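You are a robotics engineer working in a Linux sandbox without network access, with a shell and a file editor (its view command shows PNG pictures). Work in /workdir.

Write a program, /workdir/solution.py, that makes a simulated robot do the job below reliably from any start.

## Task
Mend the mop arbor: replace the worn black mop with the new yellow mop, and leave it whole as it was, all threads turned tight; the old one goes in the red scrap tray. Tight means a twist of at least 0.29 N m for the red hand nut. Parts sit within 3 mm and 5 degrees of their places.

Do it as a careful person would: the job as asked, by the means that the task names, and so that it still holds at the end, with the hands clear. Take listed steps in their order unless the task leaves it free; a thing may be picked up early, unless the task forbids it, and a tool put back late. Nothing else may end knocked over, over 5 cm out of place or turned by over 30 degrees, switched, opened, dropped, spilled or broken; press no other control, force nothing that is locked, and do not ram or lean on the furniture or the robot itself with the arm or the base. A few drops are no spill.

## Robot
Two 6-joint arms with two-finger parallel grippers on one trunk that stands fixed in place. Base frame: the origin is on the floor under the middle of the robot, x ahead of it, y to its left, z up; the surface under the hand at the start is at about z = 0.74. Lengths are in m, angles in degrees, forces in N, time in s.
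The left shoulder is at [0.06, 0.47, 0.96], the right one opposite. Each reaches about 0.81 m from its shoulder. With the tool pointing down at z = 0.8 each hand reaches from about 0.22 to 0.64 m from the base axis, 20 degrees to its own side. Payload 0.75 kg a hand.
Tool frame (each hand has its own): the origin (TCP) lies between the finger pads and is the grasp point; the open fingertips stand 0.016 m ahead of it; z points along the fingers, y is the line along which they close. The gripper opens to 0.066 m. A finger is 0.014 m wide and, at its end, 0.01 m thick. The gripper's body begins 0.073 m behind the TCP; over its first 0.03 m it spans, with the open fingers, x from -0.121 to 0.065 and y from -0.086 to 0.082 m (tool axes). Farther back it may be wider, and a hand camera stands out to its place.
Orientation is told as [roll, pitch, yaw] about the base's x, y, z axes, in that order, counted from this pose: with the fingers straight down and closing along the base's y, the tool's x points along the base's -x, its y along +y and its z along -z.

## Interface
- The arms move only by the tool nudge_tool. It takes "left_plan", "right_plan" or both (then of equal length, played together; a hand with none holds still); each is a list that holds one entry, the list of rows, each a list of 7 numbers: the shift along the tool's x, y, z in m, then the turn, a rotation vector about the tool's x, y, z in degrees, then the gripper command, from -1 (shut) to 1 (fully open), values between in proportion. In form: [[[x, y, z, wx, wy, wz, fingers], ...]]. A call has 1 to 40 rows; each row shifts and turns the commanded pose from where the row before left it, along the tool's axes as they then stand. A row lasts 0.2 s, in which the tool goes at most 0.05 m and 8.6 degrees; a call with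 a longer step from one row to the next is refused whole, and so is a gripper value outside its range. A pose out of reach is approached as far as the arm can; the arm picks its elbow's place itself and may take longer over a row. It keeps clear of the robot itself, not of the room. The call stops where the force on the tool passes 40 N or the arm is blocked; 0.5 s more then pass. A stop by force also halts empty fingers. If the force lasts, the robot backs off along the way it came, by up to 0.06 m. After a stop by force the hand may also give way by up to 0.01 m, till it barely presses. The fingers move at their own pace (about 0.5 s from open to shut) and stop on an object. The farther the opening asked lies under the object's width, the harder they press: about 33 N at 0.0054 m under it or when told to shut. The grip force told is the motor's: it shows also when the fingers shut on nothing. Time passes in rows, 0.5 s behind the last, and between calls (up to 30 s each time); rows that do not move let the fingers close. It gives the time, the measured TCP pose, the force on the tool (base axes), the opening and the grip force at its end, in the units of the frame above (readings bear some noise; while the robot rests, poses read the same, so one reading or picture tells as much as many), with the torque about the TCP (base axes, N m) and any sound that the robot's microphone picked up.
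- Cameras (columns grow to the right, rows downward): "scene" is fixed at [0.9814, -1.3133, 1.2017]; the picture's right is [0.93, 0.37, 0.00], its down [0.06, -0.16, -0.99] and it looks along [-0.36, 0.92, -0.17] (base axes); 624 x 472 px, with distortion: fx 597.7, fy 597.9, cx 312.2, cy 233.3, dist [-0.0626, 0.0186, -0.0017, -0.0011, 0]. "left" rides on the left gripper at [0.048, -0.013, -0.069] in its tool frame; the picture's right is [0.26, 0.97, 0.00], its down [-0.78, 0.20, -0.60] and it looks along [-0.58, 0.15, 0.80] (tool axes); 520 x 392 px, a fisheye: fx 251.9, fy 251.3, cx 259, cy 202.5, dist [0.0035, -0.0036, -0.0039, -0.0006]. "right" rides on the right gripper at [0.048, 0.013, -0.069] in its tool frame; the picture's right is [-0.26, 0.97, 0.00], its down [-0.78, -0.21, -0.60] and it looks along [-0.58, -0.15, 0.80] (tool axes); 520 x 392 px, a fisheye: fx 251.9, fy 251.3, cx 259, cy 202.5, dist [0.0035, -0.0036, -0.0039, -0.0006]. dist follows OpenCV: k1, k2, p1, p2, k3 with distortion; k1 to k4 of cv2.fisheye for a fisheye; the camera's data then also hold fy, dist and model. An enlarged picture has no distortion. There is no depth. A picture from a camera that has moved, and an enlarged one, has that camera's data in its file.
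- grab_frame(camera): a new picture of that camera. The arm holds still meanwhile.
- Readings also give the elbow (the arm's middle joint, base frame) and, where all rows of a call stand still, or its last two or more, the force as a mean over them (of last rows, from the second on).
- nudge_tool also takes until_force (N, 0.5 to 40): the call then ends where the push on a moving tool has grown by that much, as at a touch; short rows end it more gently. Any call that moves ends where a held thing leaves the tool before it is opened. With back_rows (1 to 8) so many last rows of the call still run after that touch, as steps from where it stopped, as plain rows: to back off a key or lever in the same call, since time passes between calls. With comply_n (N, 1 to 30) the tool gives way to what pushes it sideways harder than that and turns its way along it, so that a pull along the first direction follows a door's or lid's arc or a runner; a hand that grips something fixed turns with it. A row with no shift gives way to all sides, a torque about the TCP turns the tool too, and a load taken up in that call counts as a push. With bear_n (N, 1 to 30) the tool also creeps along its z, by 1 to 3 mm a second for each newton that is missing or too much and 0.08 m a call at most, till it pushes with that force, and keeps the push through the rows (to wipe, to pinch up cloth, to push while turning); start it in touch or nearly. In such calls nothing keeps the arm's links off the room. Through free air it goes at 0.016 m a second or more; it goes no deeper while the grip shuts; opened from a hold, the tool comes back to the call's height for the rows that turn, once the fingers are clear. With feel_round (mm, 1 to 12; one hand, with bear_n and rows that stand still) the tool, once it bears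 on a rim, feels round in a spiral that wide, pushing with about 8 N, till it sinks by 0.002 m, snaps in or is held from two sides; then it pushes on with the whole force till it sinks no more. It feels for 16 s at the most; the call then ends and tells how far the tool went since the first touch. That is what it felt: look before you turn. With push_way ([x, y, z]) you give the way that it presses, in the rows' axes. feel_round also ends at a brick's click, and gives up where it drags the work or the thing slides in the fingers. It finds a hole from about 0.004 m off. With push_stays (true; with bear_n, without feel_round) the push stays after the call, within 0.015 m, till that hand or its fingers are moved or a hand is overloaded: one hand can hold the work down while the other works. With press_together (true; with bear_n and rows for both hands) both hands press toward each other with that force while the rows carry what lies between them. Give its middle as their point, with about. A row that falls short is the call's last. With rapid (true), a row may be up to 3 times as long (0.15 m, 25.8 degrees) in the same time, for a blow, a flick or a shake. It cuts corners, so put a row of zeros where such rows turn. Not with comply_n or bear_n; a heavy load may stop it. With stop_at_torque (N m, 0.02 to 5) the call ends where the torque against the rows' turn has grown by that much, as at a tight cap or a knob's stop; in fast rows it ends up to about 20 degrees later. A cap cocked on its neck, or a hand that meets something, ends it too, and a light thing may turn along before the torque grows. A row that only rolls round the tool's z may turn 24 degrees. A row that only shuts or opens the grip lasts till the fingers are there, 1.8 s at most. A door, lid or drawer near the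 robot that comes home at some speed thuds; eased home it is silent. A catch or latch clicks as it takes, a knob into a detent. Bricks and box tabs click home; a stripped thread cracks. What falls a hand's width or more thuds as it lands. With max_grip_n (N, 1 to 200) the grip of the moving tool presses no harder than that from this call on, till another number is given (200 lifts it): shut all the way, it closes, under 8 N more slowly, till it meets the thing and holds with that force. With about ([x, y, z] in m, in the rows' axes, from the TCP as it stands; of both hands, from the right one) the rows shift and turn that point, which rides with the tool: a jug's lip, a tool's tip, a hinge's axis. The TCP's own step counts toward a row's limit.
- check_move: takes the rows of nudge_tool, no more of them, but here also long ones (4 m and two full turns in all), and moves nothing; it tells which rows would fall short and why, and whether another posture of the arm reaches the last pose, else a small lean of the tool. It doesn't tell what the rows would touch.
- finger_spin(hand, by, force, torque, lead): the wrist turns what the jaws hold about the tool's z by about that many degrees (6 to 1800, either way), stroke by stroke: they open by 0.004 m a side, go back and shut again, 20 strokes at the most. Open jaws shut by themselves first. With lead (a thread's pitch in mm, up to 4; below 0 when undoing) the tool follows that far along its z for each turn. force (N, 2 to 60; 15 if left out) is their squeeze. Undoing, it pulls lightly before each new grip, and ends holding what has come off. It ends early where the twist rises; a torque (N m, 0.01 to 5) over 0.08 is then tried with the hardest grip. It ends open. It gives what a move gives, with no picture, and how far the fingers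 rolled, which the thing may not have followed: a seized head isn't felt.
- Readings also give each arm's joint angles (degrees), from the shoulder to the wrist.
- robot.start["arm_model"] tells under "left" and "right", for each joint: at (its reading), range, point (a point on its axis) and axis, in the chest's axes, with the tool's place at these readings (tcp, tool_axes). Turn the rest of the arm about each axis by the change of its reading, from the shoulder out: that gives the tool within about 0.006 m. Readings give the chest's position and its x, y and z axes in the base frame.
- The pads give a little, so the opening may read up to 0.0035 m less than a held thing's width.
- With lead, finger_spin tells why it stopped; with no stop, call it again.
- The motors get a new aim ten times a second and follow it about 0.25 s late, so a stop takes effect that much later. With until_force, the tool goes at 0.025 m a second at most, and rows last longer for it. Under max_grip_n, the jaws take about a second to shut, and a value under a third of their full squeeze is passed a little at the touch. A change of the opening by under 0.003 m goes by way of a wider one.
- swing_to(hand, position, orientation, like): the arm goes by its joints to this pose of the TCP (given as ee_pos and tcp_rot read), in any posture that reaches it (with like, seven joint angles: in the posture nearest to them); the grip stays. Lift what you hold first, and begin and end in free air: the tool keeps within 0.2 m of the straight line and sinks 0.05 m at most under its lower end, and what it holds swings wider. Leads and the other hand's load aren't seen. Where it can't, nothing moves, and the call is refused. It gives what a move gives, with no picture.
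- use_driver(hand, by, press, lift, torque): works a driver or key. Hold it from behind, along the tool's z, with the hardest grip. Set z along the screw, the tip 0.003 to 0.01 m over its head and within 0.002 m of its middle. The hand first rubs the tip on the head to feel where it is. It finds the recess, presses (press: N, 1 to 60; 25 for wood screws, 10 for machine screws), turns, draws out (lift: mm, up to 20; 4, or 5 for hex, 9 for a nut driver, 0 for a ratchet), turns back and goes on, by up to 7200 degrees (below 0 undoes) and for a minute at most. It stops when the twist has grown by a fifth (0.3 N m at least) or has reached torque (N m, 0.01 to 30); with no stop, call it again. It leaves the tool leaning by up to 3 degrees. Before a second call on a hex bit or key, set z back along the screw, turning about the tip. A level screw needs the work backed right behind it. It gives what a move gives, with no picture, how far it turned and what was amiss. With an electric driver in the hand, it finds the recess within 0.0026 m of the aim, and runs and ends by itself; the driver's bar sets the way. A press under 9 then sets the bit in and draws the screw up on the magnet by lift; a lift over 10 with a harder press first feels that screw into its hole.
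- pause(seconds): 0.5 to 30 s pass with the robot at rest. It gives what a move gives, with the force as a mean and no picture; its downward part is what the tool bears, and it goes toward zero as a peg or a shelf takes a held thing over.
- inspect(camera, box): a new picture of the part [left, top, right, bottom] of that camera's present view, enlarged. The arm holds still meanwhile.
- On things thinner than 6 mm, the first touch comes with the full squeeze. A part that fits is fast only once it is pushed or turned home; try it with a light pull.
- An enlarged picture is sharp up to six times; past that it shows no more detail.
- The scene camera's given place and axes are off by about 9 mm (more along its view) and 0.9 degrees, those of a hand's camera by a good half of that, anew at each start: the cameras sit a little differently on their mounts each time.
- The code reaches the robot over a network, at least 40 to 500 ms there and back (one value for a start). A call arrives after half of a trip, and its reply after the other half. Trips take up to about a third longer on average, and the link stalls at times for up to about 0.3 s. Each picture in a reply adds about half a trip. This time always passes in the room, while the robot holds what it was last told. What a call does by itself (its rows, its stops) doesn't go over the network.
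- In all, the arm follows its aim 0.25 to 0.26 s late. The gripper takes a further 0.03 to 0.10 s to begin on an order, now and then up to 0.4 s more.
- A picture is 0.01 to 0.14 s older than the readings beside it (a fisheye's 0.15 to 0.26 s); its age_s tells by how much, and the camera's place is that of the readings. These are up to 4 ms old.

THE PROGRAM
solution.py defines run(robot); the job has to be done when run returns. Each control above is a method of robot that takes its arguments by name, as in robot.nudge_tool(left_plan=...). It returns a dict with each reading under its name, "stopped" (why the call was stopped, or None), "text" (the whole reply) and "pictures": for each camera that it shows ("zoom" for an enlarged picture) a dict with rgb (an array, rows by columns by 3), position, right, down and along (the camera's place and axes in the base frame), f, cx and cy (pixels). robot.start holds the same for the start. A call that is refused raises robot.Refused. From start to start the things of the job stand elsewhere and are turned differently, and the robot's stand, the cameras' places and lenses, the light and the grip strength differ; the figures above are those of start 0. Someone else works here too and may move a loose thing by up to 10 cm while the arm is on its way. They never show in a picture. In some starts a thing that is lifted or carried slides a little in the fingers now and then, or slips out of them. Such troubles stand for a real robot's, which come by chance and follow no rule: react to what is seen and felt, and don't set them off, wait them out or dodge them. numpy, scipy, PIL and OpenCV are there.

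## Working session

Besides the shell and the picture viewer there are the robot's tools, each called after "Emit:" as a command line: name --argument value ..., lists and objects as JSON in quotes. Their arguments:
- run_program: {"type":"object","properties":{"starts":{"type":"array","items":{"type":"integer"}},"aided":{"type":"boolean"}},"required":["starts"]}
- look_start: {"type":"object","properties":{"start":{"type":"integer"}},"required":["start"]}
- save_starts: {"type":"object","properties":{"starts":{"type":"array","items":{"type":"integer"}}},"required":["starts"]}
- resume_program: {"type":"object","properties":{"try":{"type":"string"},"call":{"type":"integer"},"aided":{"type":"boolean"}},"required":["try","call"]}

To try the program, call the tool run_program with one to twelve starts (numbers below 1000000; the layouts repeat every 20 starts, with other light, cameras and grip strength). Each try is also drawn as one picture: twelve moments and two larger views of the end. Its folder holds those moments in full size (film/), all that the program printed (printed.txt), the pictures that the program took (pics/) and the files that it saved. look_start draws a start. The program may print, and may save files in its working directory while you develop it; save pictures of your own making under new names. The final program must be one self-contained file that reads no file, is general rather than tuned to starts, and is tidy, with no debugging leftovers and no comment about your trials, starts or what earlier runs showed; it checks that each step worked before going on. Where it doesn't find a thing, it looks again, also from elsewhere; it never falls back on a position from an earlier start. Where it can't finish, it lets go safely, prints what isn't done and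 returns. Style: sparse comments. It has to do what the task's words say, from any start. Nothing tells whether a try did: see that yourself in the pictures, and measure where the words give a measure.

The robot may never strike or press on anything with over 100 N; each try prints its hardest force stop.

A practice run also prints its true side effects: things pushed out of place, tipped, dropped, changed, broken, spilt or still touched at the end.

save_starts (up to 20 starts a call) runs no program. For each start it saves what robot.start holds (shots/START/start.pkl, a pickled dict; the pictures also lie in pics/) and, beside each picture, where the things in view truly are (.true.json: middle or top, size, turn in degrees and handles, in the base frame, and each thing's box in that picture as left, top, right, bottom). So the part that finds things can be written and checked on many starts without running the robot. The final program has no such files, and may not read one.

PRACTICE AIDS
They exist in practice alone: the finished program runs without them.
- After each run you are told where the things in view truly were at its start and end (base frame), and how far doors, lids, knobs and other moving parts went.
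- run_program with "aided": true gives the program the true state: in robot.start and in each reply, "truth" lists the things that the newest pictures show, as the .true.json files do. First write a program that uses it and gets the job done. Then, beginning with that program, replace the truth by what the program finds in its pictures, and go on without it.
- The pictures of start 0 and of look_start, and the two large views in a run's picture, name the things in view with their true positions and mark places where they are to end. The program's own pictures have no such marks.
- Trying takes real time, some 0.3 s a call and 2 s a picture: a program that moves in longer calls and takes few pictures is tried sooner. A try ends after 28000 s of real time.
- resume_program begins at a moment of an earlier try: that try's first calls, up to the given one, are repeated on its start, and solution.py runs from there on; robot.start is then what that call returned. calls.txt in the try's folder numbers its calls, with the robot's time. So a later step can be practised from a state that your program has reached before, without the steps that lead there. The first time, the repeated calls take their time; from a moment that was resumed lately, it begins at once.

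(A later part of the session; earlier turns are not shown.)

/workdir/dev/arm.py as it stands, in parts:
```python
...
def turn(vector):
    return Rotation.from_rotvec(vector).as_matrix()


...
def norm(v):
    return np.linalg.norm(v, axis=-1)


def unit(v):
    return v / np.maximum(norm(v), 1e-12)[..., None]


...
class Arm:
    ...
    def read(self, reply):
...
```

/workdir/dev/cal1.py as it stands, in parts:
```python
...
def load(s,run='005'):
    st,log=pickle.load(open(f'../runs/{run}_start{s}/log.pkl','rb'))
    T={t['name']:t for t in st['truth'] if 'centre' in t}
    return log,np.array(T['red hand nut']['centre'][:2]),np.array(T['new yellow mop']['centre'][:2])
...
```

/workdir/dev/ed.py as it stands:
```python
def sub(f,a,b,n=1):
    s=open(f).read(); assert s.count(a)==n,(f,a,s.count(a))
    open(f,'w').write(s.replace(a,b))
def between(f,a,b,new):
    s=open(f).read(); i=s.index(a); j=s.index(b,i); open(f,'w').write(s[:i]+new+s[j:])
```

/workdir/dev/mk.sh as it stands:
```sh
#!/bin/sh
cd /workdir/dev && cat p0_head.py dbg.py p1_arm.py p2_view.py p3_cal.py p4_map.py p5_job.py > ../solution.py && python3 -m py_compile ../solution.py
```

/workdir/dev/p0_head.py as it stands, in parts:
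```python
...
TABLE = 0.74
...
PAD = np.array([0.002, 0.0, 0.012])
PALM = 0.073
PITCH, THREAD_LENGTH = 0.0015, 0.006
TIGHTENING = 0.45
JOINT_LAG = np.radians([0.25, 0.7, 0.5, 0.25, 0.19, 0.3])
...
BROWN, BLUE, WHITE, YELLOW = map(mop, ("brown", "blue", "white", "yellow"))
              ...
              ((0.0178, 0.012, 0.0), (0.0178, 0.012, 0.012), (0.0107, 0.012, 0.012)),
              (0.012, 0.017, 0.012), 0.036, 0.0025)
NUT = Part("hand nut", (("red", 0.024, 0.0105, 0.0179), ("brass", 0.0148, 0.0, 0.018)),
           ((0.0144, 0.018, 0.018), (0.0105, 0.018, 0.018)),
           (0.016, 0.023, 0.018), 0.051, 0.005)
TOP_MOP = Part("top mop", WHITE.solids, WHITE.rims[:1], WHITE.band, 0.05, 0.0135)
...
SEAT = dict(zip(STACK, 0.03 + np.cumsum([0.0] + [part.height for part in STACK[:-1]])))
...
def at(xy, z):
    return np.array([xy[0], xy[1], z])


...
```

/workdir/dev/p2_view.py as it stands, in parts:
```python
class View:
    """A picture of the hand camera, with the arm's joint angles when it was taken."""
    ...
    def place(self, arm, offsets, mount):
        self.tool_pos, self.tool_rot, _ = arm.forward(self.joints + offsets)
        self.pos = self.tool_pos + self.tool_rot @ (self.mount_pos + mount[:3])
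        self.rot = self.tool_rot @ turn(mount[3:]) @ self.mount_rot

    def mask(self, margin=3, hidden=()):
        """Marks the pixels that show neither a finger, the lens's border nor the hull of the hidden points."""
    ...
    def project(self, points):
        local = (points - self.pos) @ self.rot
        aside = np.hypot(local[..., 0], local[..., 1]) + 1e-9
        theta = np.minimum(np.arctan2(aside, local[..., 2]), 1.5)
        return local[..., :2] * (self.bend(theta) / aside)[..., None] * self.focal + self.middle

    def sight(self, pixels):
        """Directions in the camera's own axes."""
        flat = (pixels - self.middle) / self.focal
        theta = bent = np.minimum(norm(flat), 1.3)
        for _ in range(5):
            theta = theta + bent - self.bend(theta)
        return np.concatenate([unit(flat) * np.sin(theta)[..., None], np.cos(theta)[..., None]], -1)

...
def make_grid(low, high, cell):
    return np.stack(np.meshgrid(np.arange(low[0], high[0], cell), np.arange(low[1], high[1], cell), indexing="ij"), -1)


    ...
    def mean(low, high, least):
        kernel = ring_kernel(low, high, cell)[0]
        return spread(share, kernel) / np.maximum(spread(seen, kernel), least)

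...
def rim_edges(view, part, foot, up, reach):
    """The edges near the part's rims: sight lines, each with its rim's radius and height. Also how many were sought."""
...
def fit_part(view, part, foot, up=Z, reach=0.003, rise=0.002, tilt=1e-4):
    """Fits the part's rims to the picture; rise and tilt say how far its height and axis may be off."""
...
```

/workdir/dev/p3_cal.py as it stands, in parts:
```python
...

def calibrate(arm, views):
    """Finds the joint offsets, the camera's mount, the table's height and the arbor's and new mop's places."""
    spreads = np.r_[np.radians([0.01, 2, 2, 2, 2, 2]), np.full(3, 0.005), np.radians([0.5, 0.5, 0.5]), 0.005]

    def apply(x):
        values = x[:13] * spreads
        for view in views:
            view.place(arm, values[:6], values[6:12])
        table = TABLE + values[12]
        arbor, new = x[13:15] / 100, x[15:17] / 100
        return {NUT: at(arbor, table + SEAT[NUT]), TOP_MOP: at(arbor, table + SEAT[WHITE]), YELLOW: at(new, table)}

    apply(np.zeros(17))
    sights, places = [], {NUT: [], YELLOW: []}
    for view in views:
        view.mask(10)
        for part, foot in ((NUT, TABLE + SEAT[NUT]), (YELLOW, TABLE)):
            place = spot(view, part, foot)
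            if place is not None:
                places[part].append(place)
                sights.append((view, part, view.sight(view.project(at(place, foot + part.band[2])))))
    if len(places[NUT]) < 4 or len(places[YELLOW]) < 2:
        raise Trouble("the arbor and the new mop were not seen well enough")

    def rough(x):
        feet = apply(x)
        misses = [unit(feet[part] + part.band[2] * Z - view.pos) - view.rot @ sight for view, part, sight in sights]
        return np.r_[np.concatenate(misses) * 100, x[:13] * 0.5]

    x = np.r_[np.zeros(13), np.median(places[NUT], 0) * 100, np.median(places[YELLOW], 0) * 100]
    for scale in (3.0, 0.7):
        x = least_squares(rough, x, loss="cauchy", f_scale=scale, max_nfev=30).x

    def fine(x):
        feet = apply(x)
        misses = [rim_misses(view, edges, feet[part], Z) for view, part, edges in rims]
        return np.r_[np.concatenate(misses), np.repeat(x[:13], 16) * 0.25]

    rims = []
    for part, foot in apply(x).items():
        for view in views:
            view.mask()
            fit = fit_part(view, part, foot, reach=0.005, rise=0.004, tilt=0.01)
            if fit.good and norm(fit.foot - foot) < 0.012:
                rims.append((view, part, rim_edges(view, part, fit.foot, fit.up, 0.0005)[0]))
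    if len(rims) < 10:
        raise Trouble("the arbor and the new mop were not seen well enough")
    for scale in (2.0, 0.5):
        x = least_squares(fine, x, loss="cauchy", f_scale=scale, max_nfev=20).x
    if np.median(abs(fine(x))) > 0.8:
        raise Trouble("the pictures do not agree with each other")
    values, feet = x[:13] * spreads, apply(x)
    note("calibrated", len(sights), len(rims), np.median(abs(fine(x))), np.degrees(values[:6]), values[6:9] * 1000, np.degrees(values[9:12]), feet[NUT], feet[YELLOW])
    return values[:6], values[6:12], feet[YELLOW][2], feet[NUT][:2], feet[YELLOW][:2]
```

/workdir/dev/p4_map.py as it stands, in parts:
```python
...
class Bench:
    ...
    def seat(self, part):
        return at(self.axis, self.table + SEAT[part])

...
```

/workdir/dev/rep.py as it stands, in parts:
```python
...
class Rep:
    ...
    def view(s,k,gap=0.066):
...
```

```bash
cd /workdir/dev; cat fing.py; grep -h calibrated ../runs/0{20,21,24,25,27,28,29,31}*/out.txt | cut -c12-140
```

```text
from cal1 import *
out=[]
F=np.array([[-0.003,0,0.016],[0.003,0,0.016],[0.003,0.003,0.016],[-0.003,0.003,0.016],[-0.023,0.004,-0.055],[0.022,0.004,-0.055],[0.03,0.012,-0.045],[0.032,0.028,-0.045],[0.03,0.028,-0.06],[-0.023,0.028,-0.055],[0.02,0.006,-0.075],[0.02,0.028,-0.075],[-0.02,0.006,-0.075]])
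for s in [8,0,3]:
    log,A,Y=load(s); z=pickle.load(open(f'z{s}.pkl','rb'))[2]
    for i in [0,2,4]:
        o=log[i]; pic=o['pictures']['left']; R=rpy(o['left_tcp_rot']); c=moved(pic,R@z[6:9]/1000,R@np.radians(z[9:12]))
        im=(255*(pic['rgb']/255.)**0.6).astype(np.uint8).copy()
        for sg in (1,-1):
            P=F*[1,sg,1]+[0,sg*o['left_finger_gap']/2,0]
            P=(P[:,None,None]+(P[None,:,None]-P[:,None,None])*np.linspace(0,1,6)[None,None,:,None]).reshape(-1,3)
            u=proj(c,P@R.T+o['left_ee_pos']); cv2.polylines(im,[cv2.convexHull(u.astype(np.int32))],True,(0,255,0),1)
        out.append(im[100:])
        print(s,o['left_finger_gap'])
cv2.imwrite('../pics/a.png',np.vstack([np.hstack(out[i*3:i*3+3]) for i in range(3)])[:,:,::-1])
15 18 0.2534 [ 0.      0.4061 -0.0993  0.8806 -0.7837  1.4523] [ 3.1  1.9 -2.5] [-0.4713  0.7902 -0.1065] [0.3477 0.1237 0.8796] 
16 18 0.2566 [-0.   0.9 -0.8  0.  -0.5  3.5] [ 1.7709 -1.0551  0.5055] [ 0.5819  0.0524 -0.109 ] [0.3513 0.1249 0.8788] [0.292  0
16 19 0.2383 [-0.   0.1 -0.2  0.4  1.1 -2.2] [ 6.1 -3.8 -7.6] [0.0392 0.0737 0.1496] [0.3432 0.1246 0.8825] [0.3027 0.4148 0.7405
16 18 0.3185 [ 0.      0.326   0.0386 -0.0521  1.6921 -0.0328] [ 9.7  0.  -5.3] [-0.2202 -0.3054 -0.0075] [0.3397 0.1766 0.8802] 
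16 17 0.1945 [-0.      0.1968  0.0802  0.7225  0.0247  1.7243] [ 0.4  1.  15.8] [-0.2841  0.2837 -0.1153] [0.3439 0.1743 0.8806] 
16 16 0.2857 [ 0.      0.4748  0.4063 -1.8789  0.4048  1.6178] [-8.1 -1.4  9.6] [-0.1105  0.2681 -0.0533] [0.3459 0.1314 0.8765] 
16 18 0.2956 [-0.  -0.2 -0.2 -2.1  2.6  2.8] [ 1.5 -3.2  0.3] [-0.6247 -0.6154 -0.1157] [0.3437 0.1301 0.8842] [0.2922 0.4371 0.7
13 18 0.2155 [ 0.   0.4  0.1 -3.3 -1.6  1.2] [-6.1  2.1 19.3] [-0.2322  0.1002 -0.0757] [0.3558 0.1837 0.8806] [0.2859 0.3951 0.7
15 19 0.236 [-0.   0.5  0.2 -2.1 -0.1  0.6] [ 8.4  5.1 -6.8] [-0.1237 -0.2818 -0.066 ] [0.3495 0.1304 0.8795] [0.3097 0.3321 0.73
16 17 0.2592 [-0.   0.4 -0.4  2.8 -0.4 -0.4] [-4.7  5.2  7.1] [0.0637 0.0569 0.0017] [0.3449 0.1692 0.8818] [0.2877 0.3798 0.7398
13 16 0.2433 [-0.   0.5 -0.7 -3.  -2.4 -1.3] [-1.1 -3.3 -6.2] [-0.2135  0.0014  0.093 ] [0.3623 0.1332 0.8831] [0.2881 0.348  0.7
16 17 0.3786 [ 0.  -0.4  0.1  2.7  2.7  0.6] [ 2.3  0.2 -2.6] [ 0.2679 -0.1183 -0.0688] [0.3314 0.1207 0.8825] [0.2758 0.317  0.7
16 17 0.2046 [-0.   0.8 -0.2 -4.9  0.3 -0.5] [ 6.8  2.  -3.9] [-0.0751 -0.1272  0.0289] [0.3546 0.1368 0.8804] [0.3055 0.3559 0.7
15 17 0.2312 [ 0.   1.  -0.3 -4.2 -0.6 -1.6] [-3.6 -4.2  2.6] [-0.0243  0.4783  0.1252] [0.3561 0.1354 0.8794] [0.3442 0.4027 0.7
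15 18 0.2398 [ 0.   0.6  0.1 -2.2 -0.   0.6] [ 8.8  5.3 -6.9] [-0.125  -0.3675 -0.0788] [0.3497 0.1309 0.8792] [0.3099 0.3326 0.7
16 20 0.241 [-0.   1.  -0.4 -1.8 -0.6  2.2] [-5.8  3.  -4.1] [ 0.0448  0.0713 -0.1566] [0.3519 0.1306 0.8778] [0.3315 0.2649 0.73
15 18 0.253 [ 0.   1.3 -0.2 -5.1 -2.2 -1. ] [ 2.2 -0.4 -2.3] [ 0.0122 -0.026   0.0732] [0.3633 0.1369 0.8755] [0.3602 0.4498 0.73
13 18 0.2261 [ 0.   0.4 -0.6 -1.9 -2.   1.5] [-3.8  1.8 -4.9] [-0.4634 -0.4219 -0.0964] [0.3598 0.1296 0.8828] [0.3159 0.4284 0.7
16 17 0.2955 [ 0.  -0.2  0.1  2.6  2.3  0.3] [ 2.1  0.5 -4.8] [ 0.3345 -0.0367 -0.0317] [0.3332 0.1202 0.8831] [0.2791 0.3161 0.7
16 17 0.2205 [-0.   1.2 -0.2 -4.2 -0.7 -1.6] [-3.6 -3.9  2.6] [0.0525 0.455  0.1174] [0.3566 0.1354 0.8782] [0.3445 0.4027 0.7362
13 17 0.2555 [-0.   0.5 -0.6 -2.  -2.1  1.6] [-3.7  1.9 -2.6] [-0.5162 -0.5464 -0.085 ] [0.361  0.1294 0.8795] [0.3167 0.4289 0.7
16 20 0.2277 [ 0.      0.3538 -0.3372 -0.1157  0.5223 -0.3726] [ 5.8  1.  -6.1] [-0.0638 -0.247  -0.002 ] [0.3461 0.1762 0.8823] 
14 16 0.2506 [-0.  -0.2  0.2  0.  -0.1 -2.1] [-0.2  4.3  8.9] [-0.2966 -0.2159  0.0759] [0.3467 0.1254 0.881 ] [0.2768 0.3566 0.7
16 19 0.2033 [-0.     -0.0394 -0.0157  0.9465  1.2757  0.5299] [ 2.9 -4.   3.6] [ 0.1157 -0.2765 -0.0189] [0.3406 0.1242 0.8819] 
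16 16 0.1911 [-0.      0.4414  0.1628 -1.8589  0.6438  0.9634] [ 3.8  1.6 -1.8] [-0.4689 -0.6106 -0.0895] [0.3453 0.13   0.8799] 
15 19 0.2618 [-0.      0.2909  0.0053  0.865  -0.8542  1.4749] [ 3.3  1.5 -1.7] [-0.5574  0.7613 -0.099 ] [0.3477 0.1237 0.8792] 
16 19 0.2247 [ 0.   0.5 -0.9  0.  -0.2  3.4] [ 1.1626 -0.8344 -1.0768] [ 0.6515  0.1347 -0.1021] [0.351  0.1252 0.8836] [0.292  0
16 19 0.2691 [-0.  -0.2  0.1  0.3  1.  -2.1] [ 6.1 -3.4 -7.5] [0.0819 0.0862 0.151 ] [0.3429 0.1254 0.882 ] [0.302  0.4156 0.74  
16 18 0.247 [ 0.   0.1 -0.4 -0.   2.2 -0.2] [ 9.4 -0.1 -6.8] [-0.1416 -0.2996  0.015 ] [0.3401 0.1756 0.8858] [0.3102 0.401  0.74
16 16 0.1975 [-0.      0.2921 -0.0605  0.6748  0.1025  1.7445] [ 0.5  1.1 15.3] [-0.2664  0.2996 -0.1226] [0.3444 0.1743 0.8812] 
16 16 0.2863 [-0.      0.4557  0.2522 -1.9083  0.5392  1.5626] [-7.7 -1.   7.7] [-0.0249  0.2178 -0.0589] [0.3462 0.1311 0.8794] 
16 17 0.2623 [ 0.   0.4 -0.3  0.  -0.4  4. ] [1.5 0.2 2.4] [ 0.8073  0.1152 -0.1353] [0.3498 0.1269 0.8783] [0.2888 0.3    0.7363
16 17 0.1995 [0.     0.2795 0.0345 0.6788 0.0348 1.7803] [ 0.4  1.3 15.7] [-0.2378  0.3346 -0.1057] [0.3441 0.1745 0.8804] [0.284
16 16 0.2495 [ 0.   0.6 -0.3 -4.9  0.5 -0.7] [ 0.7  4.1 -9.9] [-0.0287  0.199  -0.0111] [0.3539 0.1364 0.8828] [0.3052 0.3553 0.7
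16 19 0.3576 [-0.   0.1 -0.4 -1.9  2.7  2.3] [-0.5 -4.5 -4.3] [-0.1285 -0.1642 -0.0562] [0.3434 0.1293 0.8841] [0.2924 0.436  0.7
```

Emit:
save_starts --starts '[26,27,29,31,32,33,34,35]'

```text
shots/26: start.pkl, pics/000_scene.true.json, pics/000_right.true.json, pics/000_left.true.json
shots/27: start.pkl, pics/000_scene.true.json, pics/000_right.true.json, pics/000_left.true.json
shots/29: start.pkl, pics/000_scene.true.json, pics/000_right.true.json, pics/000_left.true.json
shots/31: start.pkl, pics/000_scene.true.json, pics/000_right.true.json, pics/000_left.true.json
shots/32: start.pkl, pics/000_scene.true.json, pics/000_right.true.json, pics/000_left.true.json
shots/33: start.pkl, pics/000_scene.true.json, pics/000_right.true.json, pics/000_left.true.json
shots/34: start.pkl, pics/000_scene.true.json, pics/000_right.true.json, pics/000_left.true.json
shots/35: start.pkl, pics/000_scene.true.json, pics/000_right.true.json, pics/000_left.true.json
```

```bash
cd /workdir/dev; cat > r2.py <<'E'
from rep import *
out=[];R={}
for st in range(26,36):
    r=Rep(f'030_start{st}'); views=[r.view(k) for k in r.names[1:12]]
    im=np.max([v.rgb for v in views],0); v=views[0]
    tips=np.array([[0.009,s*0.033,0.016] for s in (-1,1)]); px=v.project(tips@v.tool_rot.T+v.tool_pos)
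    R[st]=(im,px,r.job.mount,v.mount_pos,v.mount_rot,v.focal,v.middle,v.fisheye,r.start['left_finger_gap'],r.job.white)
    for p in px:
        x,y=p.astype(int); c=cv2.resize(im[y-30:y+30,x-30:x+30],None,fx=5,fy=5,interpolation=cv2.INTER_NEAREST)
        cv2.circle(c,tuple(((p-[x-30,y-30]+0.5)*5).astype(int).tolist()),3,(0,255,0),-1); out.append(c)
    print(st,r.job.mount[:3]*1000,r.job.bench.table,px.ravel().round(1),flush=True)
pickle.dump(R,open('tips.pkl','wb'))
cv2.imwrite('/tmp/a.png',np.vstack([np.hstack(out[i*4:i*4+4]) for i in range(5)])[...,::-1])
E
OMP_NUM_THREADS=1 python3 r2.py
```

```text
26 [-10.6834   3.1487   8.3506] 0.7400645507539939 [168.9 113.3 355.9 160.7]
27 [-2.7417  3.7613 -0.1184] 0.7403719107074225 [169.2 123.9 336.9 163.3]
28 [-0.5213  3.5147 -7.4037] 0.7346038516863013 [174.8 127.6 330.4 164.2]
29 [ 2.4898 -2.2967 -3.0667] 0.7368134917139056 [185.4 138.1 342.6 175. ]
30 [-0.0877 -6.6485  2.7304] 0.7289285302084066 [192.  139.1 356.9 179.4]
31 [ 2.4335  1.7292 -5.2029] 0.7371905173076957 [178.7 136.5 334.6 173.7]
32 [0.9715 2.1546 0.3575] 0.7354124119524802 [172.9 134.3 338.2 173.4]
33 [ 5.2851  0.231  -7.1758] 0.740579362427871 [181.2 139.2 333.  174.9]
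34 [-0.2682  0.55   -4.0011] 0.7395554709055848 [178.7 131.6 338.  168.9]
35 [ 2.9572 -1.0875  2.9049] 0.7375227607606334 [177.9 146.8 343.6 185.4]
```

View /tmp/a.png

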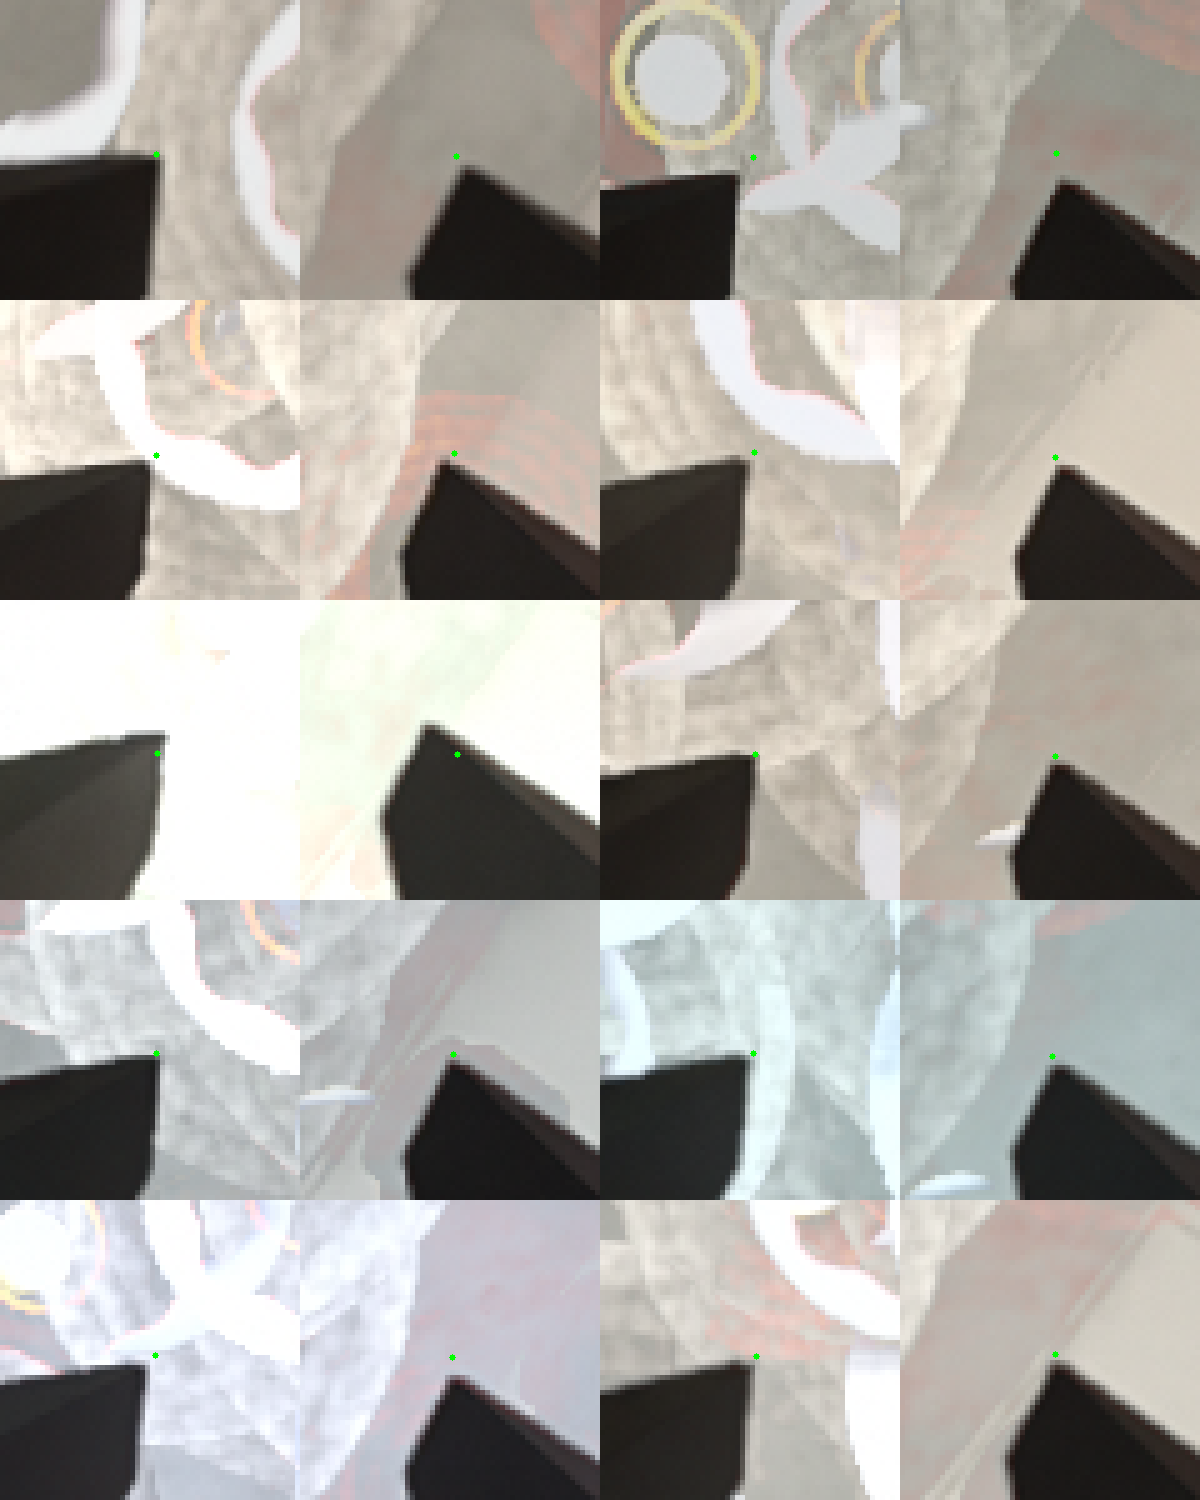

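```bash
cd /workdir/dev; cat > r3.py <<'E'
from rep import *
R=pickle.load(open('tips.pkl','rb'))
def corner(light,px,way):
    grid=make_grid(px-30,px+30,0.25).astype(np.float32)
    patch=cv2.remap(light,grid,None,cv2.INTER_LINEAR)
    dark=grid[patch<np.percentile(patch,[5,45]).mean()]
    return dark[np.argsort(dark@way)[-6:]].mean(0)
for st,(im,px,mount,mp,mr,f,c,k,gap,white) in R.items():
    v=View.__new__(View); v.focal,v.middle,v.fisheye=f,c,k; v.pos=mp+mount[:3]; v.rot=turn(mount[3:])@mr
    light=im.max(2).astype(np.float32); S=[]
    for s in (-1,1):
        tip=np.array([0.009,s*gap/2,0.016]); p=v.project(tip); way=unit(p-v.project(tip+[-0.002,s*0.002,0]))
        q=corner(light,p,way); S.append(v.rot@v.sight(q))
    S=np.array(S)
    # pos + t_i S_i = mid + s_i gap/2 Y
    t=np.linalg.lstsq(np.c_[-S[0],S[1]],gap*Y,rcond=None)[0]; P=v.pos+t[:,None]*S
    print(st,gap,way.round(2),'mid',(P.mean(0)*1000).round(2),'diff',((P[1]-P[0])*1000).round(2))
E
OMP_NUM_THREADS=1 python3 r3.py
```

```text
26 0.0659 [-0.35 -0.94] mid [ 8.86  0.52 14.74] diff [-0.22 65.9  -0.08]
27 0.0659 [-0.4  -0.92] mid [ 8.3  -0.16 12.66] diff [-0.49 65.9  -0.22]
28 0.0662 [-0.41 -0.91] mid [ 7.89 -0.54 16.01] diff [-0.07 66.2  -0.03]
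29 0.0659 [-0.39 -0.92] mid [ 8.96 -0.1  14.  ] diff [ 0.2 65.9  0.1]
30 0.066 [-0.35 -0.94] mid [ 8.06 -0.59 21.48] diff [ 0.23 66.    0.1 ]
31 0.066 [-0.41 -0.91] mid [ 8.69 -0.02 15.37] diff [-0.49 66.   -0.23]
32 0.066 [-0.4  -0.92] mid [ 8.33  0.13 15.98] diff [-0.34 66.   -0.16]
33 0.0662 [-0.41 -0.91] mid [ 8.7  -0.06 14.76] diff [-0.15 66.2  -0.07]
34 0.0659 [-0.4  -0.92] mid [ 8.46 -0.29 13.64] diff [-0.57 65.89 -0.25]
35 0.0661 [-0.39 -0.92] mid [ 8.44 -0.06 15.18] diff [ 0.03 66.1   0.01]
```

```bash
cd /workdir/dev; python3 - <<'E'
import glob,re,numpy as np
R={}
for f in glob.glob('/workdir/runs/0*/out.txt'):
    if int(f.split('/')[-2][:3])<20: continue
    part=''
    for l in open(f):
        if l.startswith('=='): part=l[3:].rsplit(' ',2)[0]
        m=re.match(r'down \[(.*?)\].* pos \[(.*?)\]',l)
        if m:
            z=float(m.group(2).split()[2]); R.setdefault((part,'shaft' if z>0.8 else 'table'),[]).append(float(m.group(1).split()[2]))
for k,x in sorted(R.items()): print(k,len(x),np.percentile(x,[0,10,50,90,100]).round(1))
E
```

```text
('', 'shaft') 11 [-0.8 -0.8  1.4  2.5  3.8]
('black mop', 'shaft') 25 [-1.   0.5  1.   1.8  1.9]
('blue mop', 'shaft') 29 [-0.6 -0.   0.8  1.9  2.6]
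('blue mop', 'table') 26 [-2.5 -0.8  0.2  1.   1.4]
('clamp flange', 'shaft') 28 [-2.3 -0.3  0.4  1.5  2.2]
('clamp flange', 'table') 36 [-1.9 -1.3  0.2  1.   1.4]
('collar', 'shaft') 54 [-2.4 -0.8  0.4  2.2  3.8]
('collar', 'table') 26 [-1.6 -0.6  0.5  1.5  2.7]
('hand nut', 'shaft') 62 [-3.2 -0.8  1.6  3.4  5.4]
('hand nut', 'table') 97 [-16.2  -1.6   0.1   2.3   6.3]
('white mop', 'shaft') 34 [-10.6  -1.3   1.2   2.    2.5]
('white mop', 'table') 29 [-1.3 -0.5  0.2  1.   1.5]
('yellow mop', 'table') 41 [-1.1 -0.7  0.   0.5  1. ]
```

```bash
cd /workdir/dev; cp p3_cal.py old_p3.py; PYTHONPATH=. python3 - <<'E'
from ed import *
sub('p0_head.py','(0.012, 0.017, 0.012), 0.036, 0.0025)','(0.012, 0.017, 0.012), 0.036, 0.004)')
sub('p0_head.py','PALM = 0.073\n','PALM = 0.073\nFINGER_CORNER = np.array([0.0085, 0.0, 0.015])\n')
between('p3_cal.py','def calibrate(arm, views):','    sights, places','''def fingertips(views):
    """Sight lines, in the tool's axes, to the corners of the open fingers, which are dark in every picture."""
    light, view, sights = np.max([view.smooth.max(2) for view in views], 0), views[0], []
    for side in (-1, 1):
        corner = FINGER_CORNER + side * view.gap / 2 * Y
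        pixel, inward = view.project(view.tool_pos + [corner, corner + 0.002 * (side * Y - X)] @ view.tool_rot.T)
        grid = make_grid(pixel - 45, pixel + 45, 0.25).astype(np.float32)
        patch = cv2.remap(light, grid, None, cv2.INTER_LINEAR)
        dark = grid[patch < np.percentile(patch, [1, 60]).mean()]
        sights.append(view.mount_rot @ view.sight(dark[np.argsort(dark @ (pixel - inward))[-6:]].mean(0)))
    return np.array(sights)


def calibrate(arm, views):
    """Finds the joint offsets, the camera's mount, the table's height and the arbor's and new mop's places."""
    spreads = np.r_[np.radians([0.01, 2, 2, 2, 2, 2, 0.5, 0.5, 0.5]), 0.005]
    tips = fingertips(views)

    def settings(x):
        values = x[:10] * spreads
        lines = tips @ turn(values[6:9]).T
        ranges = np.linalg.lstsq(lines.T * [-1, 1], views[0].gap * Y, rcond=None)[0]
        return values[:6], np.r_[FINGER_CORNER - ranges @ lines / 2 - views[0].mount_pos, values[6:9]]

    def apply(x):
        offsets, mount = settings(x)
        for view in views:
            view.place(arm, offsets, mount)
        table, arbor, new = TABLE + x[9] * spreads[9], x[10:12] / 100, x[12:14] / 100
        return {NUT: at(arbor, table + SEAT[NUT]), TOP_MOP: at(arbor, table + SEAT[WHITE]), YELLOW: at(new, table)}

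    apply(np.zeros(14))
''')
s=open('p3_cal.py').read().replace('x[:13] * 0.5','x[:10] * 0.5').replace('np.zeros(13)','np.zeros(10)').replace('np.repeat(x[:13], 16)','np.repeat(x[:10], 16)')
s=s[:s.index('    values, feet = x[:13]')]+'''    (offsets, mount), feet = settings(x), apply(x)
    note("calibrated", len(sights), len(rims), np.median(abs(fine(x))), np.degrees(offsets), mount[:3] * 1000, np.degrees(mount[3:]), feet[NUT], feet[YELLOW])
    return offsets, mount, feet[YELLOW][2], feet[NUT][:2], feet[YELLOW][:2]


'''
open('p3_cal.py','w').write(s)
E
cat > r4.py <<'E'
import rep
from rep import *
new=rep.calibrate; exec(open('old_p3.py').read(),rep.__dict__); old=rep.calibrate
def note(*a):
    if a[0]=='calibrated': print(a[1:3],round(a[3],3),*[x.round(1) for x in a[4:7]],a[7])
rep.note=note
for st in range(26,36):
    for c in (old,new):
        rep.calibrate=c; print(st,end=' '); r=Rep(f'030_start{st}')
E
OMP_NUM_THREADS=1 python3 r4.py
```

```text
26 (16, 18) 0.276 [-0.   0.1 -0.2  2.7  2.5  0.4] [-10.7   3.1   8.4] [ 0.7 -0.2 -0. ] [0.3331 0.1197 0.8821]
26 (16, 19) 0.297 [ 0.   0.1 -0.2  2.8  2.4  0.3] [-11.1   2.4   8.6] [ 0.6 -0.1 -0.1] [0.3329 0.1192 0.8816]
27 (16, 19) 0.218 [-0.   0.4 -0.4  0.8  1.4  0.9] [-2.7  3.8 -0.1] [-0.4 -0.4 -0.1] [0.342  0.1238 0.8824]
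27 (16, 17) 0.235 [-0.   0.2 -0.1  0.8  1.3  1.1] [-2.4  4.   2.3] [-0.4 -0.5  0.1] [0.3417 0.1243 0.8802]
28 (16, 16) 0.249 [ 0.   0.6  0.3 -4.7 -0.2 -0.6] [-0.5  3.5 -7.4] [-0.3  0.3  0. ] [0.3538 0.1355 0.8766]
28 (15, 16) 0.252 [-0.   0.7  0.1 -4.8  0.  -0.4] [ 0.4  4.5 -7.9] [-0.1  0.2  0.1] [0.354  0.1363 0.8779]
29 (15, 18) 0.216 [ 0.   1.  -0.1 -4.2 -0.7 -2.2] [ 2.5 -2.3 -3.1] [-0.4 -0.2  0.1] [0.3557 0.1358 0.8788]
29 (15, 17) 0.222 [-0.   1.1 -0.  -4.2 -0.8 -1.8] [ 2.  -1.9 -2.1] [-0.4 -0.1  0.4] [0.3558 0.1357 0.8766]
30 (16, 20) 0.528 [-0.   0.4  0.1 -1.7  2.   2.5] [-0.1 -6.6  2.7] [-0.5 -0.1 -0.1] [0.3428 0.1271 0.8709]
30 (16, 19) 0.538 [-0.   0.9 -0.9 -1.8  2.6  2.2] [ 0.4 -5.6 -3.5] [-0.3 -0.1 -0. ] [0.3442 0.1258 0.8786]
31 (14, 16) 0.184 [-0.   0.4  0.2 -3.3 -1.7  1. ] [ 2.4  1.7 -5.2] [ 0.4  0.2 -0.1] [0.3556 0.1832 0.8792]
31 (14, 17) 0.189 [-0.   0.4  0.2 -3.3 -1.7  1. ] [ 2.1  1.9 -5.5] [0.4 0.3 0. ] [0.3556 0.1831 0.8796]
32 (16, 17) 0.203 [ 0.   0.4  0.5 -2.1 -0.3  0.8] [1.  2.2 0.4] [-0.1 -0.4 -0.1] [0.3493 0.1311 0.8774]
32 (16, 17) 0.215 [ 0.   0.5  0.4 -2.1 -0.2  0.6] [ 1.1  1.9 -0.5] [-0.1 -0.4 -0.2] [0.3494 0.1309 0.8784]
33 (16, 19) 0.338 [ 0.   0.5 -0.9  2.7 -0.1 -0.7] [ 5.3  0.2 -7.2] [-0.2 -0.   0. ] [0.3459 0.1694 0.8826]
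33 (16, 19) 0.35 [-0.   0.4 -0.6  2.7 -0.3 -0.6] [ 4.9  0.5 -6.6] [-0.2  0.   0.1] [0.346  0.1697 0.881 ]
34 (14, 15) 0.207 [-0.   0.7 -0.6 -3.2 -2.6 -1.4] [-0.3  0.6 -4. ] [-0.5  0.4  0.1] [0.3634 0.1343 0.8816]
34 (14, 14) 0.21 [ 0.   0.7 -0.5 -3.2 -2.6 -1.2] [ 0.1  1.1 -2.7] [-0.4  0.4  0.3] [0.3632 0.1347 0.8797]
35 (16, 19) 0.201 [-0.   0.8 -0.3 -1.9 -0.6  2.1] [ 3.  -1.1  2.9] [-0.2  0.5 -0.1] [0.3522 0.1307 0.8795]
35 (16, 19) 0.204 [ 0.   0.8 -0.3 -1.9 -0.6  2.1] [ 3.  -0.9  2.8] [-0.1  0.5 -0.1] [0.3523 0.1307 0.8795]
```

```bash
cd /workdir/dev; cat > r5.py <<'E'
from rep import *
for st in (30,33,27):
    r=Rep(f'030_start{st}'); b=r.job.bench; print(st)
    for k in r.names[1:12]:
        v=r.view(k); o=[]
        for part,foot in ((NUT,b.seat(NUT)),(TOP_MOP,b.seat(WHITE)),(YELLOW,b.places[YELLOW].foot)):
            f=fit_part(v,part,foot,reach=0.005,rise=0.004,tilt=0.01)
            o.append('%s %.2f'%(((f.foot-foot)*1000).round(1),f.share) if f.good else '-')
        print(k,*['%-28s'%x for x in o],np.degrees(v.joints).round())
E
OMP_NUM_THREADS=1 python3 r5.py
```

```text
30
4 -                            [-0.5 -4.5 -4.3] 0.77        [ 1.4  0.1 -1.3] 0.88        [ 25.   9.  82.   0. 104.   0.]
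8 [ -4.6  -2.6 -66.5] 0.66     [-1.2  1.4  1. ] 0.95        [-0.2  1.  -0.5] 0.68        [ 46.  39.  35.  -1. 122.  -0.]
12 -                            -                            [-0.3 -0.1  2.2] 0.65        [-16.   0.  94.   1. 101.  -1.]
15 -                            -                            [-0.6 -0.3  3.3] 0.87        [ 10. -13. 116.  -0.  87.   0.]
19 [ 10.2 -22.1 -33.3] 0.66     [ 0.9 -0.1  1.7] 0.71        [-0.9  1.6  0.2] 0.75        [ 36.  -4. 101.  -0.  83.  50.]
22 [-1.   2.1 -8.2] 0.76        [-0.6  0.5  0.7] 1.00        [-0.2  1.8 -1.6] 0.78        [ 51.  20.  71.  -1.  90. 110.]
26 [ 10.8   6.9 -38.9] 0.66     [ 0.3 -0.3  0.1] 0.97        [ 0.6  0.2 -1.8] 0.81        [51. 20. 78.  0. 82. 55.]
30 [ -2.9 -10.4 -36.6] 0.65     [ 0.9  1.5 -0.3] 0.96        -                            [ 51.  20.  79.  -1.  81. -70.]
33 [ 10.4  -6.6 -25.8] 0.67     [-0.4  1.3  0.9] 0.98        -                            [51. 10. 94.  0. 61. -1.]
37 [ 1.5 -0.8 -8.7] 0.65        [ 1.2 -0.9 -1.4] 0.98        [ 1.9 -1.8 -4.6] 0.66        [ 51.  34.  57.  -0. 107.   0.]
40 [  8.9  -3.1 -32.5] 0.64     [-1.4  1.9  0.8] 0.85        -                            [51. 20. 81.  0. 79.  0.]
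33
4 -                            [-1.2 -1.8 -3.4] 0.95        [-0.4  0.1  0.7] 0.89        [ 25.   9.  82.  -0. 104.   0.]
8 [ -1.4   6.5 -72.6] 0.88     [ 1.2 -1.6 -0.7] 1.00        [-0.   1.2 -1.9] 0.58        [ 46.  38.  35.  -1. 121.  -0.]
12 -                            -                            [-0.8 -2.8 -5.3] 0.81        [-16.   1.  93.   2. 101.  -1.]
15 -                            [ 0.1  1.3 -0.4] 0.57        [0.6 0.6 0.4] 0.88           [ 17. -13. 116.  -1.  86.   1.]
19 [ 16.5 -20.5 -42.2] 0.73     [ 0.6 -1.  -0.7] 0.97        [ 0.1 -0.5 -0.7] 0.84        [ 35.  -8. 105.  -0.  83.  50.]
22 [  1.4  16.2 -62.4] 0.58     [-0.1  0.2  0.6] 0.99        [ 0.1  0.4 -0.7] 0.76        [ 45.  11.  83.  -0.  86. 110.]
26 [ 13.8   6.9 -51.4] 0.61     [-0.1  0.6  0.4] 0.97        [0.2 0.5 0.5] 0.76           [45. 12. 90. -0. 78. 55.]
30 [ -3.5 -13.3 -35.7] 0.65     [1.  0.2 0.4] 0.99           -                            [ 45.  12.  89.  -0.  78. -70.]
33 [ 10.3  -9.3 -29.7] 0.72     [-1.7  1.4  0.1] 1.00        -                            [ 45.   3. 103.  -0.  59.  -0.]
37 [  5.3  -3.6 -54. ] 0.50     [-0.4  0.   0.3] 0.97        [-0.1 -0.  -1.4] 0.74        [ 45.  26.  72.   0. 101.   0.]
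40 [  9.2  -7.8 -31.2] 0.65     [-0.  -0.4  0.2] 1.00        -                            [45. 13. 91.  0. 76.  0.]
27
4 -                            [ -4.3 -11.5 -14.7] 0.90     [-0.5 -0.2 -0.3] 0.83        [ 25.   9.  82.   0. 104.   0.]
8 [ -5.7  -7.2 -68.4] 0.94     [ 0.2  0.3 -0.5] 1.00        [-0.3  1.2 -2.6] 0.81        [ 46.  38.  37.  -1. 121.  -1.]
12 -                            -                            [-0.1 -3.  -3.6] 0.69        [-16.   1.  93.   1. 102.  -0.]
15 -                            [ 7.3 -8.  -9.3] 0.84        [-0.3  0.6  0.5] 0.93        [ 40.  -3. 107.  -1.  87.   1.]
19 [ 17.4 -15.7 -46.5] 0.78     [ 0.6 -0.5 -0.2] 1.00        [ 0.5 -0.1 -0.4] 0.90        [47.  4. 92. -0. 85. 50.]
22 [  5.1  13.9 -59.5] 0.66     [-0.5  0.1  0.1] 1.00        [-0.4  0.3 -0. ] 0.77        [ 51.  18.  73.   0.  89. 110.]
26 [ 14.4   4.1 -49.7] 0.55     [ 0.1 -0.1  0.1] 0.99        [ 0.2 -0.3 -0. ] 0.76        [51. 19. 80.  0. 81. 55.]
30 [ -4.7 -14.1 -48.4] 0.61     [-0.  -0.3  0.1] 0.99        -                            [ 51.  19.  80.  -0.  81. -70.]
33 [ 10.3 -10.  -28. ] 0.67     [ 0.1 -0.3  0.2] 1.00        -                            [51.  9. 95. -0. 61. -0.]
37 [  6.5  -2.6 -51.3] 0.63     [-0.   0.3 -0.4] 0.94        [-0.   1.1 -2. ] 0.77        [ 51.  33.  60.   0. 106.  -0.]
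40 [ 11.3  -8.5 -43.3] 0.67     [-0.1  0.2  0. ] 1.00        -                            [51. 19. 82. -0. 79.  0.]
```

```bash
cd /workdir/dev; PYTHONPATH=. python3 - <<'E'
from ed import *
sub('p3_cal.py','''    rims = []
    for part, foot in apply(x).items():
        for view in views:
            view.mask()
            fit = fit_part(view, part, foot, reach=0.005, rise=0.004, tilt=0.01)
            if fit.good and norm(fit.foot - foot) < 0.012:
                rims.append((view, part, rim_edges(view, part, fit.foot, fit.up, 0.0005)[0]))
''','''    rims, feet = [], apply(x)
    for view, part in product(views, (TOP_MOP, YELLOW)):
        view.mask()
        fit = fit_part(view, part, feet[part], reach=0.005, rise=0.004, tilt=0.01)
        if fit.good and norm(fit.foot - feet[part]) < 0.012:
            rims.append((view, part, rim_edges(view, part, fit.foot, fit.up, 0.0005)[0]))
''')
E
sed -i 's/for c in (old,new)/for c in (new,)/' r4.py; OMP_NUM_THREADS=1 python3 r4.py; python3 - <<'E'
import pickle,numpy as np
s=pickle.load(open('/workdir/shots/30/start.pkl','rb'))
np.set_printoptions(precision=3,suppress=True)
for k in ('left','right'):
    m=s['arm_model'][k]; print(k,m['range'],m['at']); print(np.array(m['point'])); print(np.array(m['axis']))
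E
```

```text
26 (16, 17) 0.268 [-0.   0.1 -0.2  2.7  2.4  0.3] [-11.1   2.5   8.6] [ 0.6 -0.1 -0.1] [0.3328 0.1196 0.8817]
27 (16, 17) 0.235 [-0.   0.2 -0.1  0.8  1.3  1.1] [-2.4  4.   2.3] [-0.4 -0.5  0.1] [0.3417 0.1243 0.8802]
28 (15, 16) 0.252 [-0.   0.7  0.1 -4.8  0.  -0.4] [ 0.4  4.5 -7.9] [-0.1  0.2  0.1] [0.354  0.1363 0.8779]
29 (15, 17) 0.222 [-0.   1.1 -0.  -4.2 -0.8 -1.8] [ 2.  -1.9 -2.1] [-0.4 -0.1  0.4] [0.3558 0.1357 0.8766]
30 (16, 16) 0.481 [ 0.   0.5 -0.7 -1.9  2.7  2.1] [ 0.4 -5.8 -3.4] [-0.3 -0.2 -0.2] [0.344  0.1279 0.8807]
31 (14, 16) 0.181 [-0.   0.5  0.2 -3.3 -1.8  1. ] [ 2.1  1.9 -5.5] [ 0.4  0.3 -0. ] [0.3557 0.1831 0.8792]
32 (16, 17) 0.215 [ 0.   0.5  0.4 -2.1 -0.2  0.6] [ 1.1  1.9 -0.5] [-0.1 -0.4 -0.2] [0.3494 0.1309 0.8784]
33 (16, 18) 0.333 [-0.   0.4 -0.6  2.7 -0.3 -0.5] [ 4.9  0.5 -6.6] [-0.2  0.   0.1] [0.346  0.1698 0.8811]
34 (14, 14) 0.209 [ 0.   0.7 -0.5 -3.2 -2.6 -1.2] [ 0.1  1.1 -2.7] [-0.4  0.4  0.3] [0.3632 0.1347 0.8797]
35 (16, 18) 0.198 [ 0.   0.8 -0.3 -1.8 -0.6  2.1] [ 3.  -0.9  2.8] [-0.1  0.5 -0.1] [0.3522 0.1307 0.8793]
left [[-175.0, 175.0], [-104.0, 70.0], [0.0, 0.0], [2.0, 178.0], [-175.0, 175.0], [-105.0, 126.0], [-175.0, 175.0]] [28.05, -2.71, 0.0, 83.62, -0.03, 100.29, 27.83]
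[[ 0.06   0.47  -0.048]
 [ 0.06   0.47   0.   ]
 [ 0.06   0.47   0.   ]
 [ 0.1    0.449  0.302]
 [ 0.274  0.356  0.334]
 [ 0.361  0.309  0.35 ]
 [ 0.359  0.31   0.245]]
[[ 0.     0.    -1.   ]
 [ 0.47   0.882  0.   ]
 [ 0.     0.     0.   ]
 [ 0.47   0.882  0.   ]
 [-0.872  0.464 -0.158]
 [ 0.47   0.883  0.001]
 [ 0.018 -0.01   1.   ]]
right [[-175.0, 175.0], [-104.0, 70.0], [0.0, 0.0], [2.0, 178.0], [-175.0, 175.0], [-105.0, 126.0], [-175.0, 175.0]] [61.66, 24.3, 0.0, 57.12, 0.12, 99.87, 61.23]
[[ 0.06  -0.47  -0.048]
 [ 0.06  -0.47   0.   ]
 [ 0.06  -0.47   0.   ]
 [ 0.144 -0.314  0.249]
 [ 0.238 -0.14   0.279]
 [ 0.285 -0.052  0.294]
 [ 0.284 -0.054  0.189]]
[[ 0.     0.     1.   ]
 [-0.88   0.475  0.   ]
 [ 0.     0.     0.   ]
 [-0.88   0.475  0.   ]
 [ 0.469  0.87   0.149]
 [-0.88   0.474  0.002]
 [-0.013 -0.019 -1.   ]]
```

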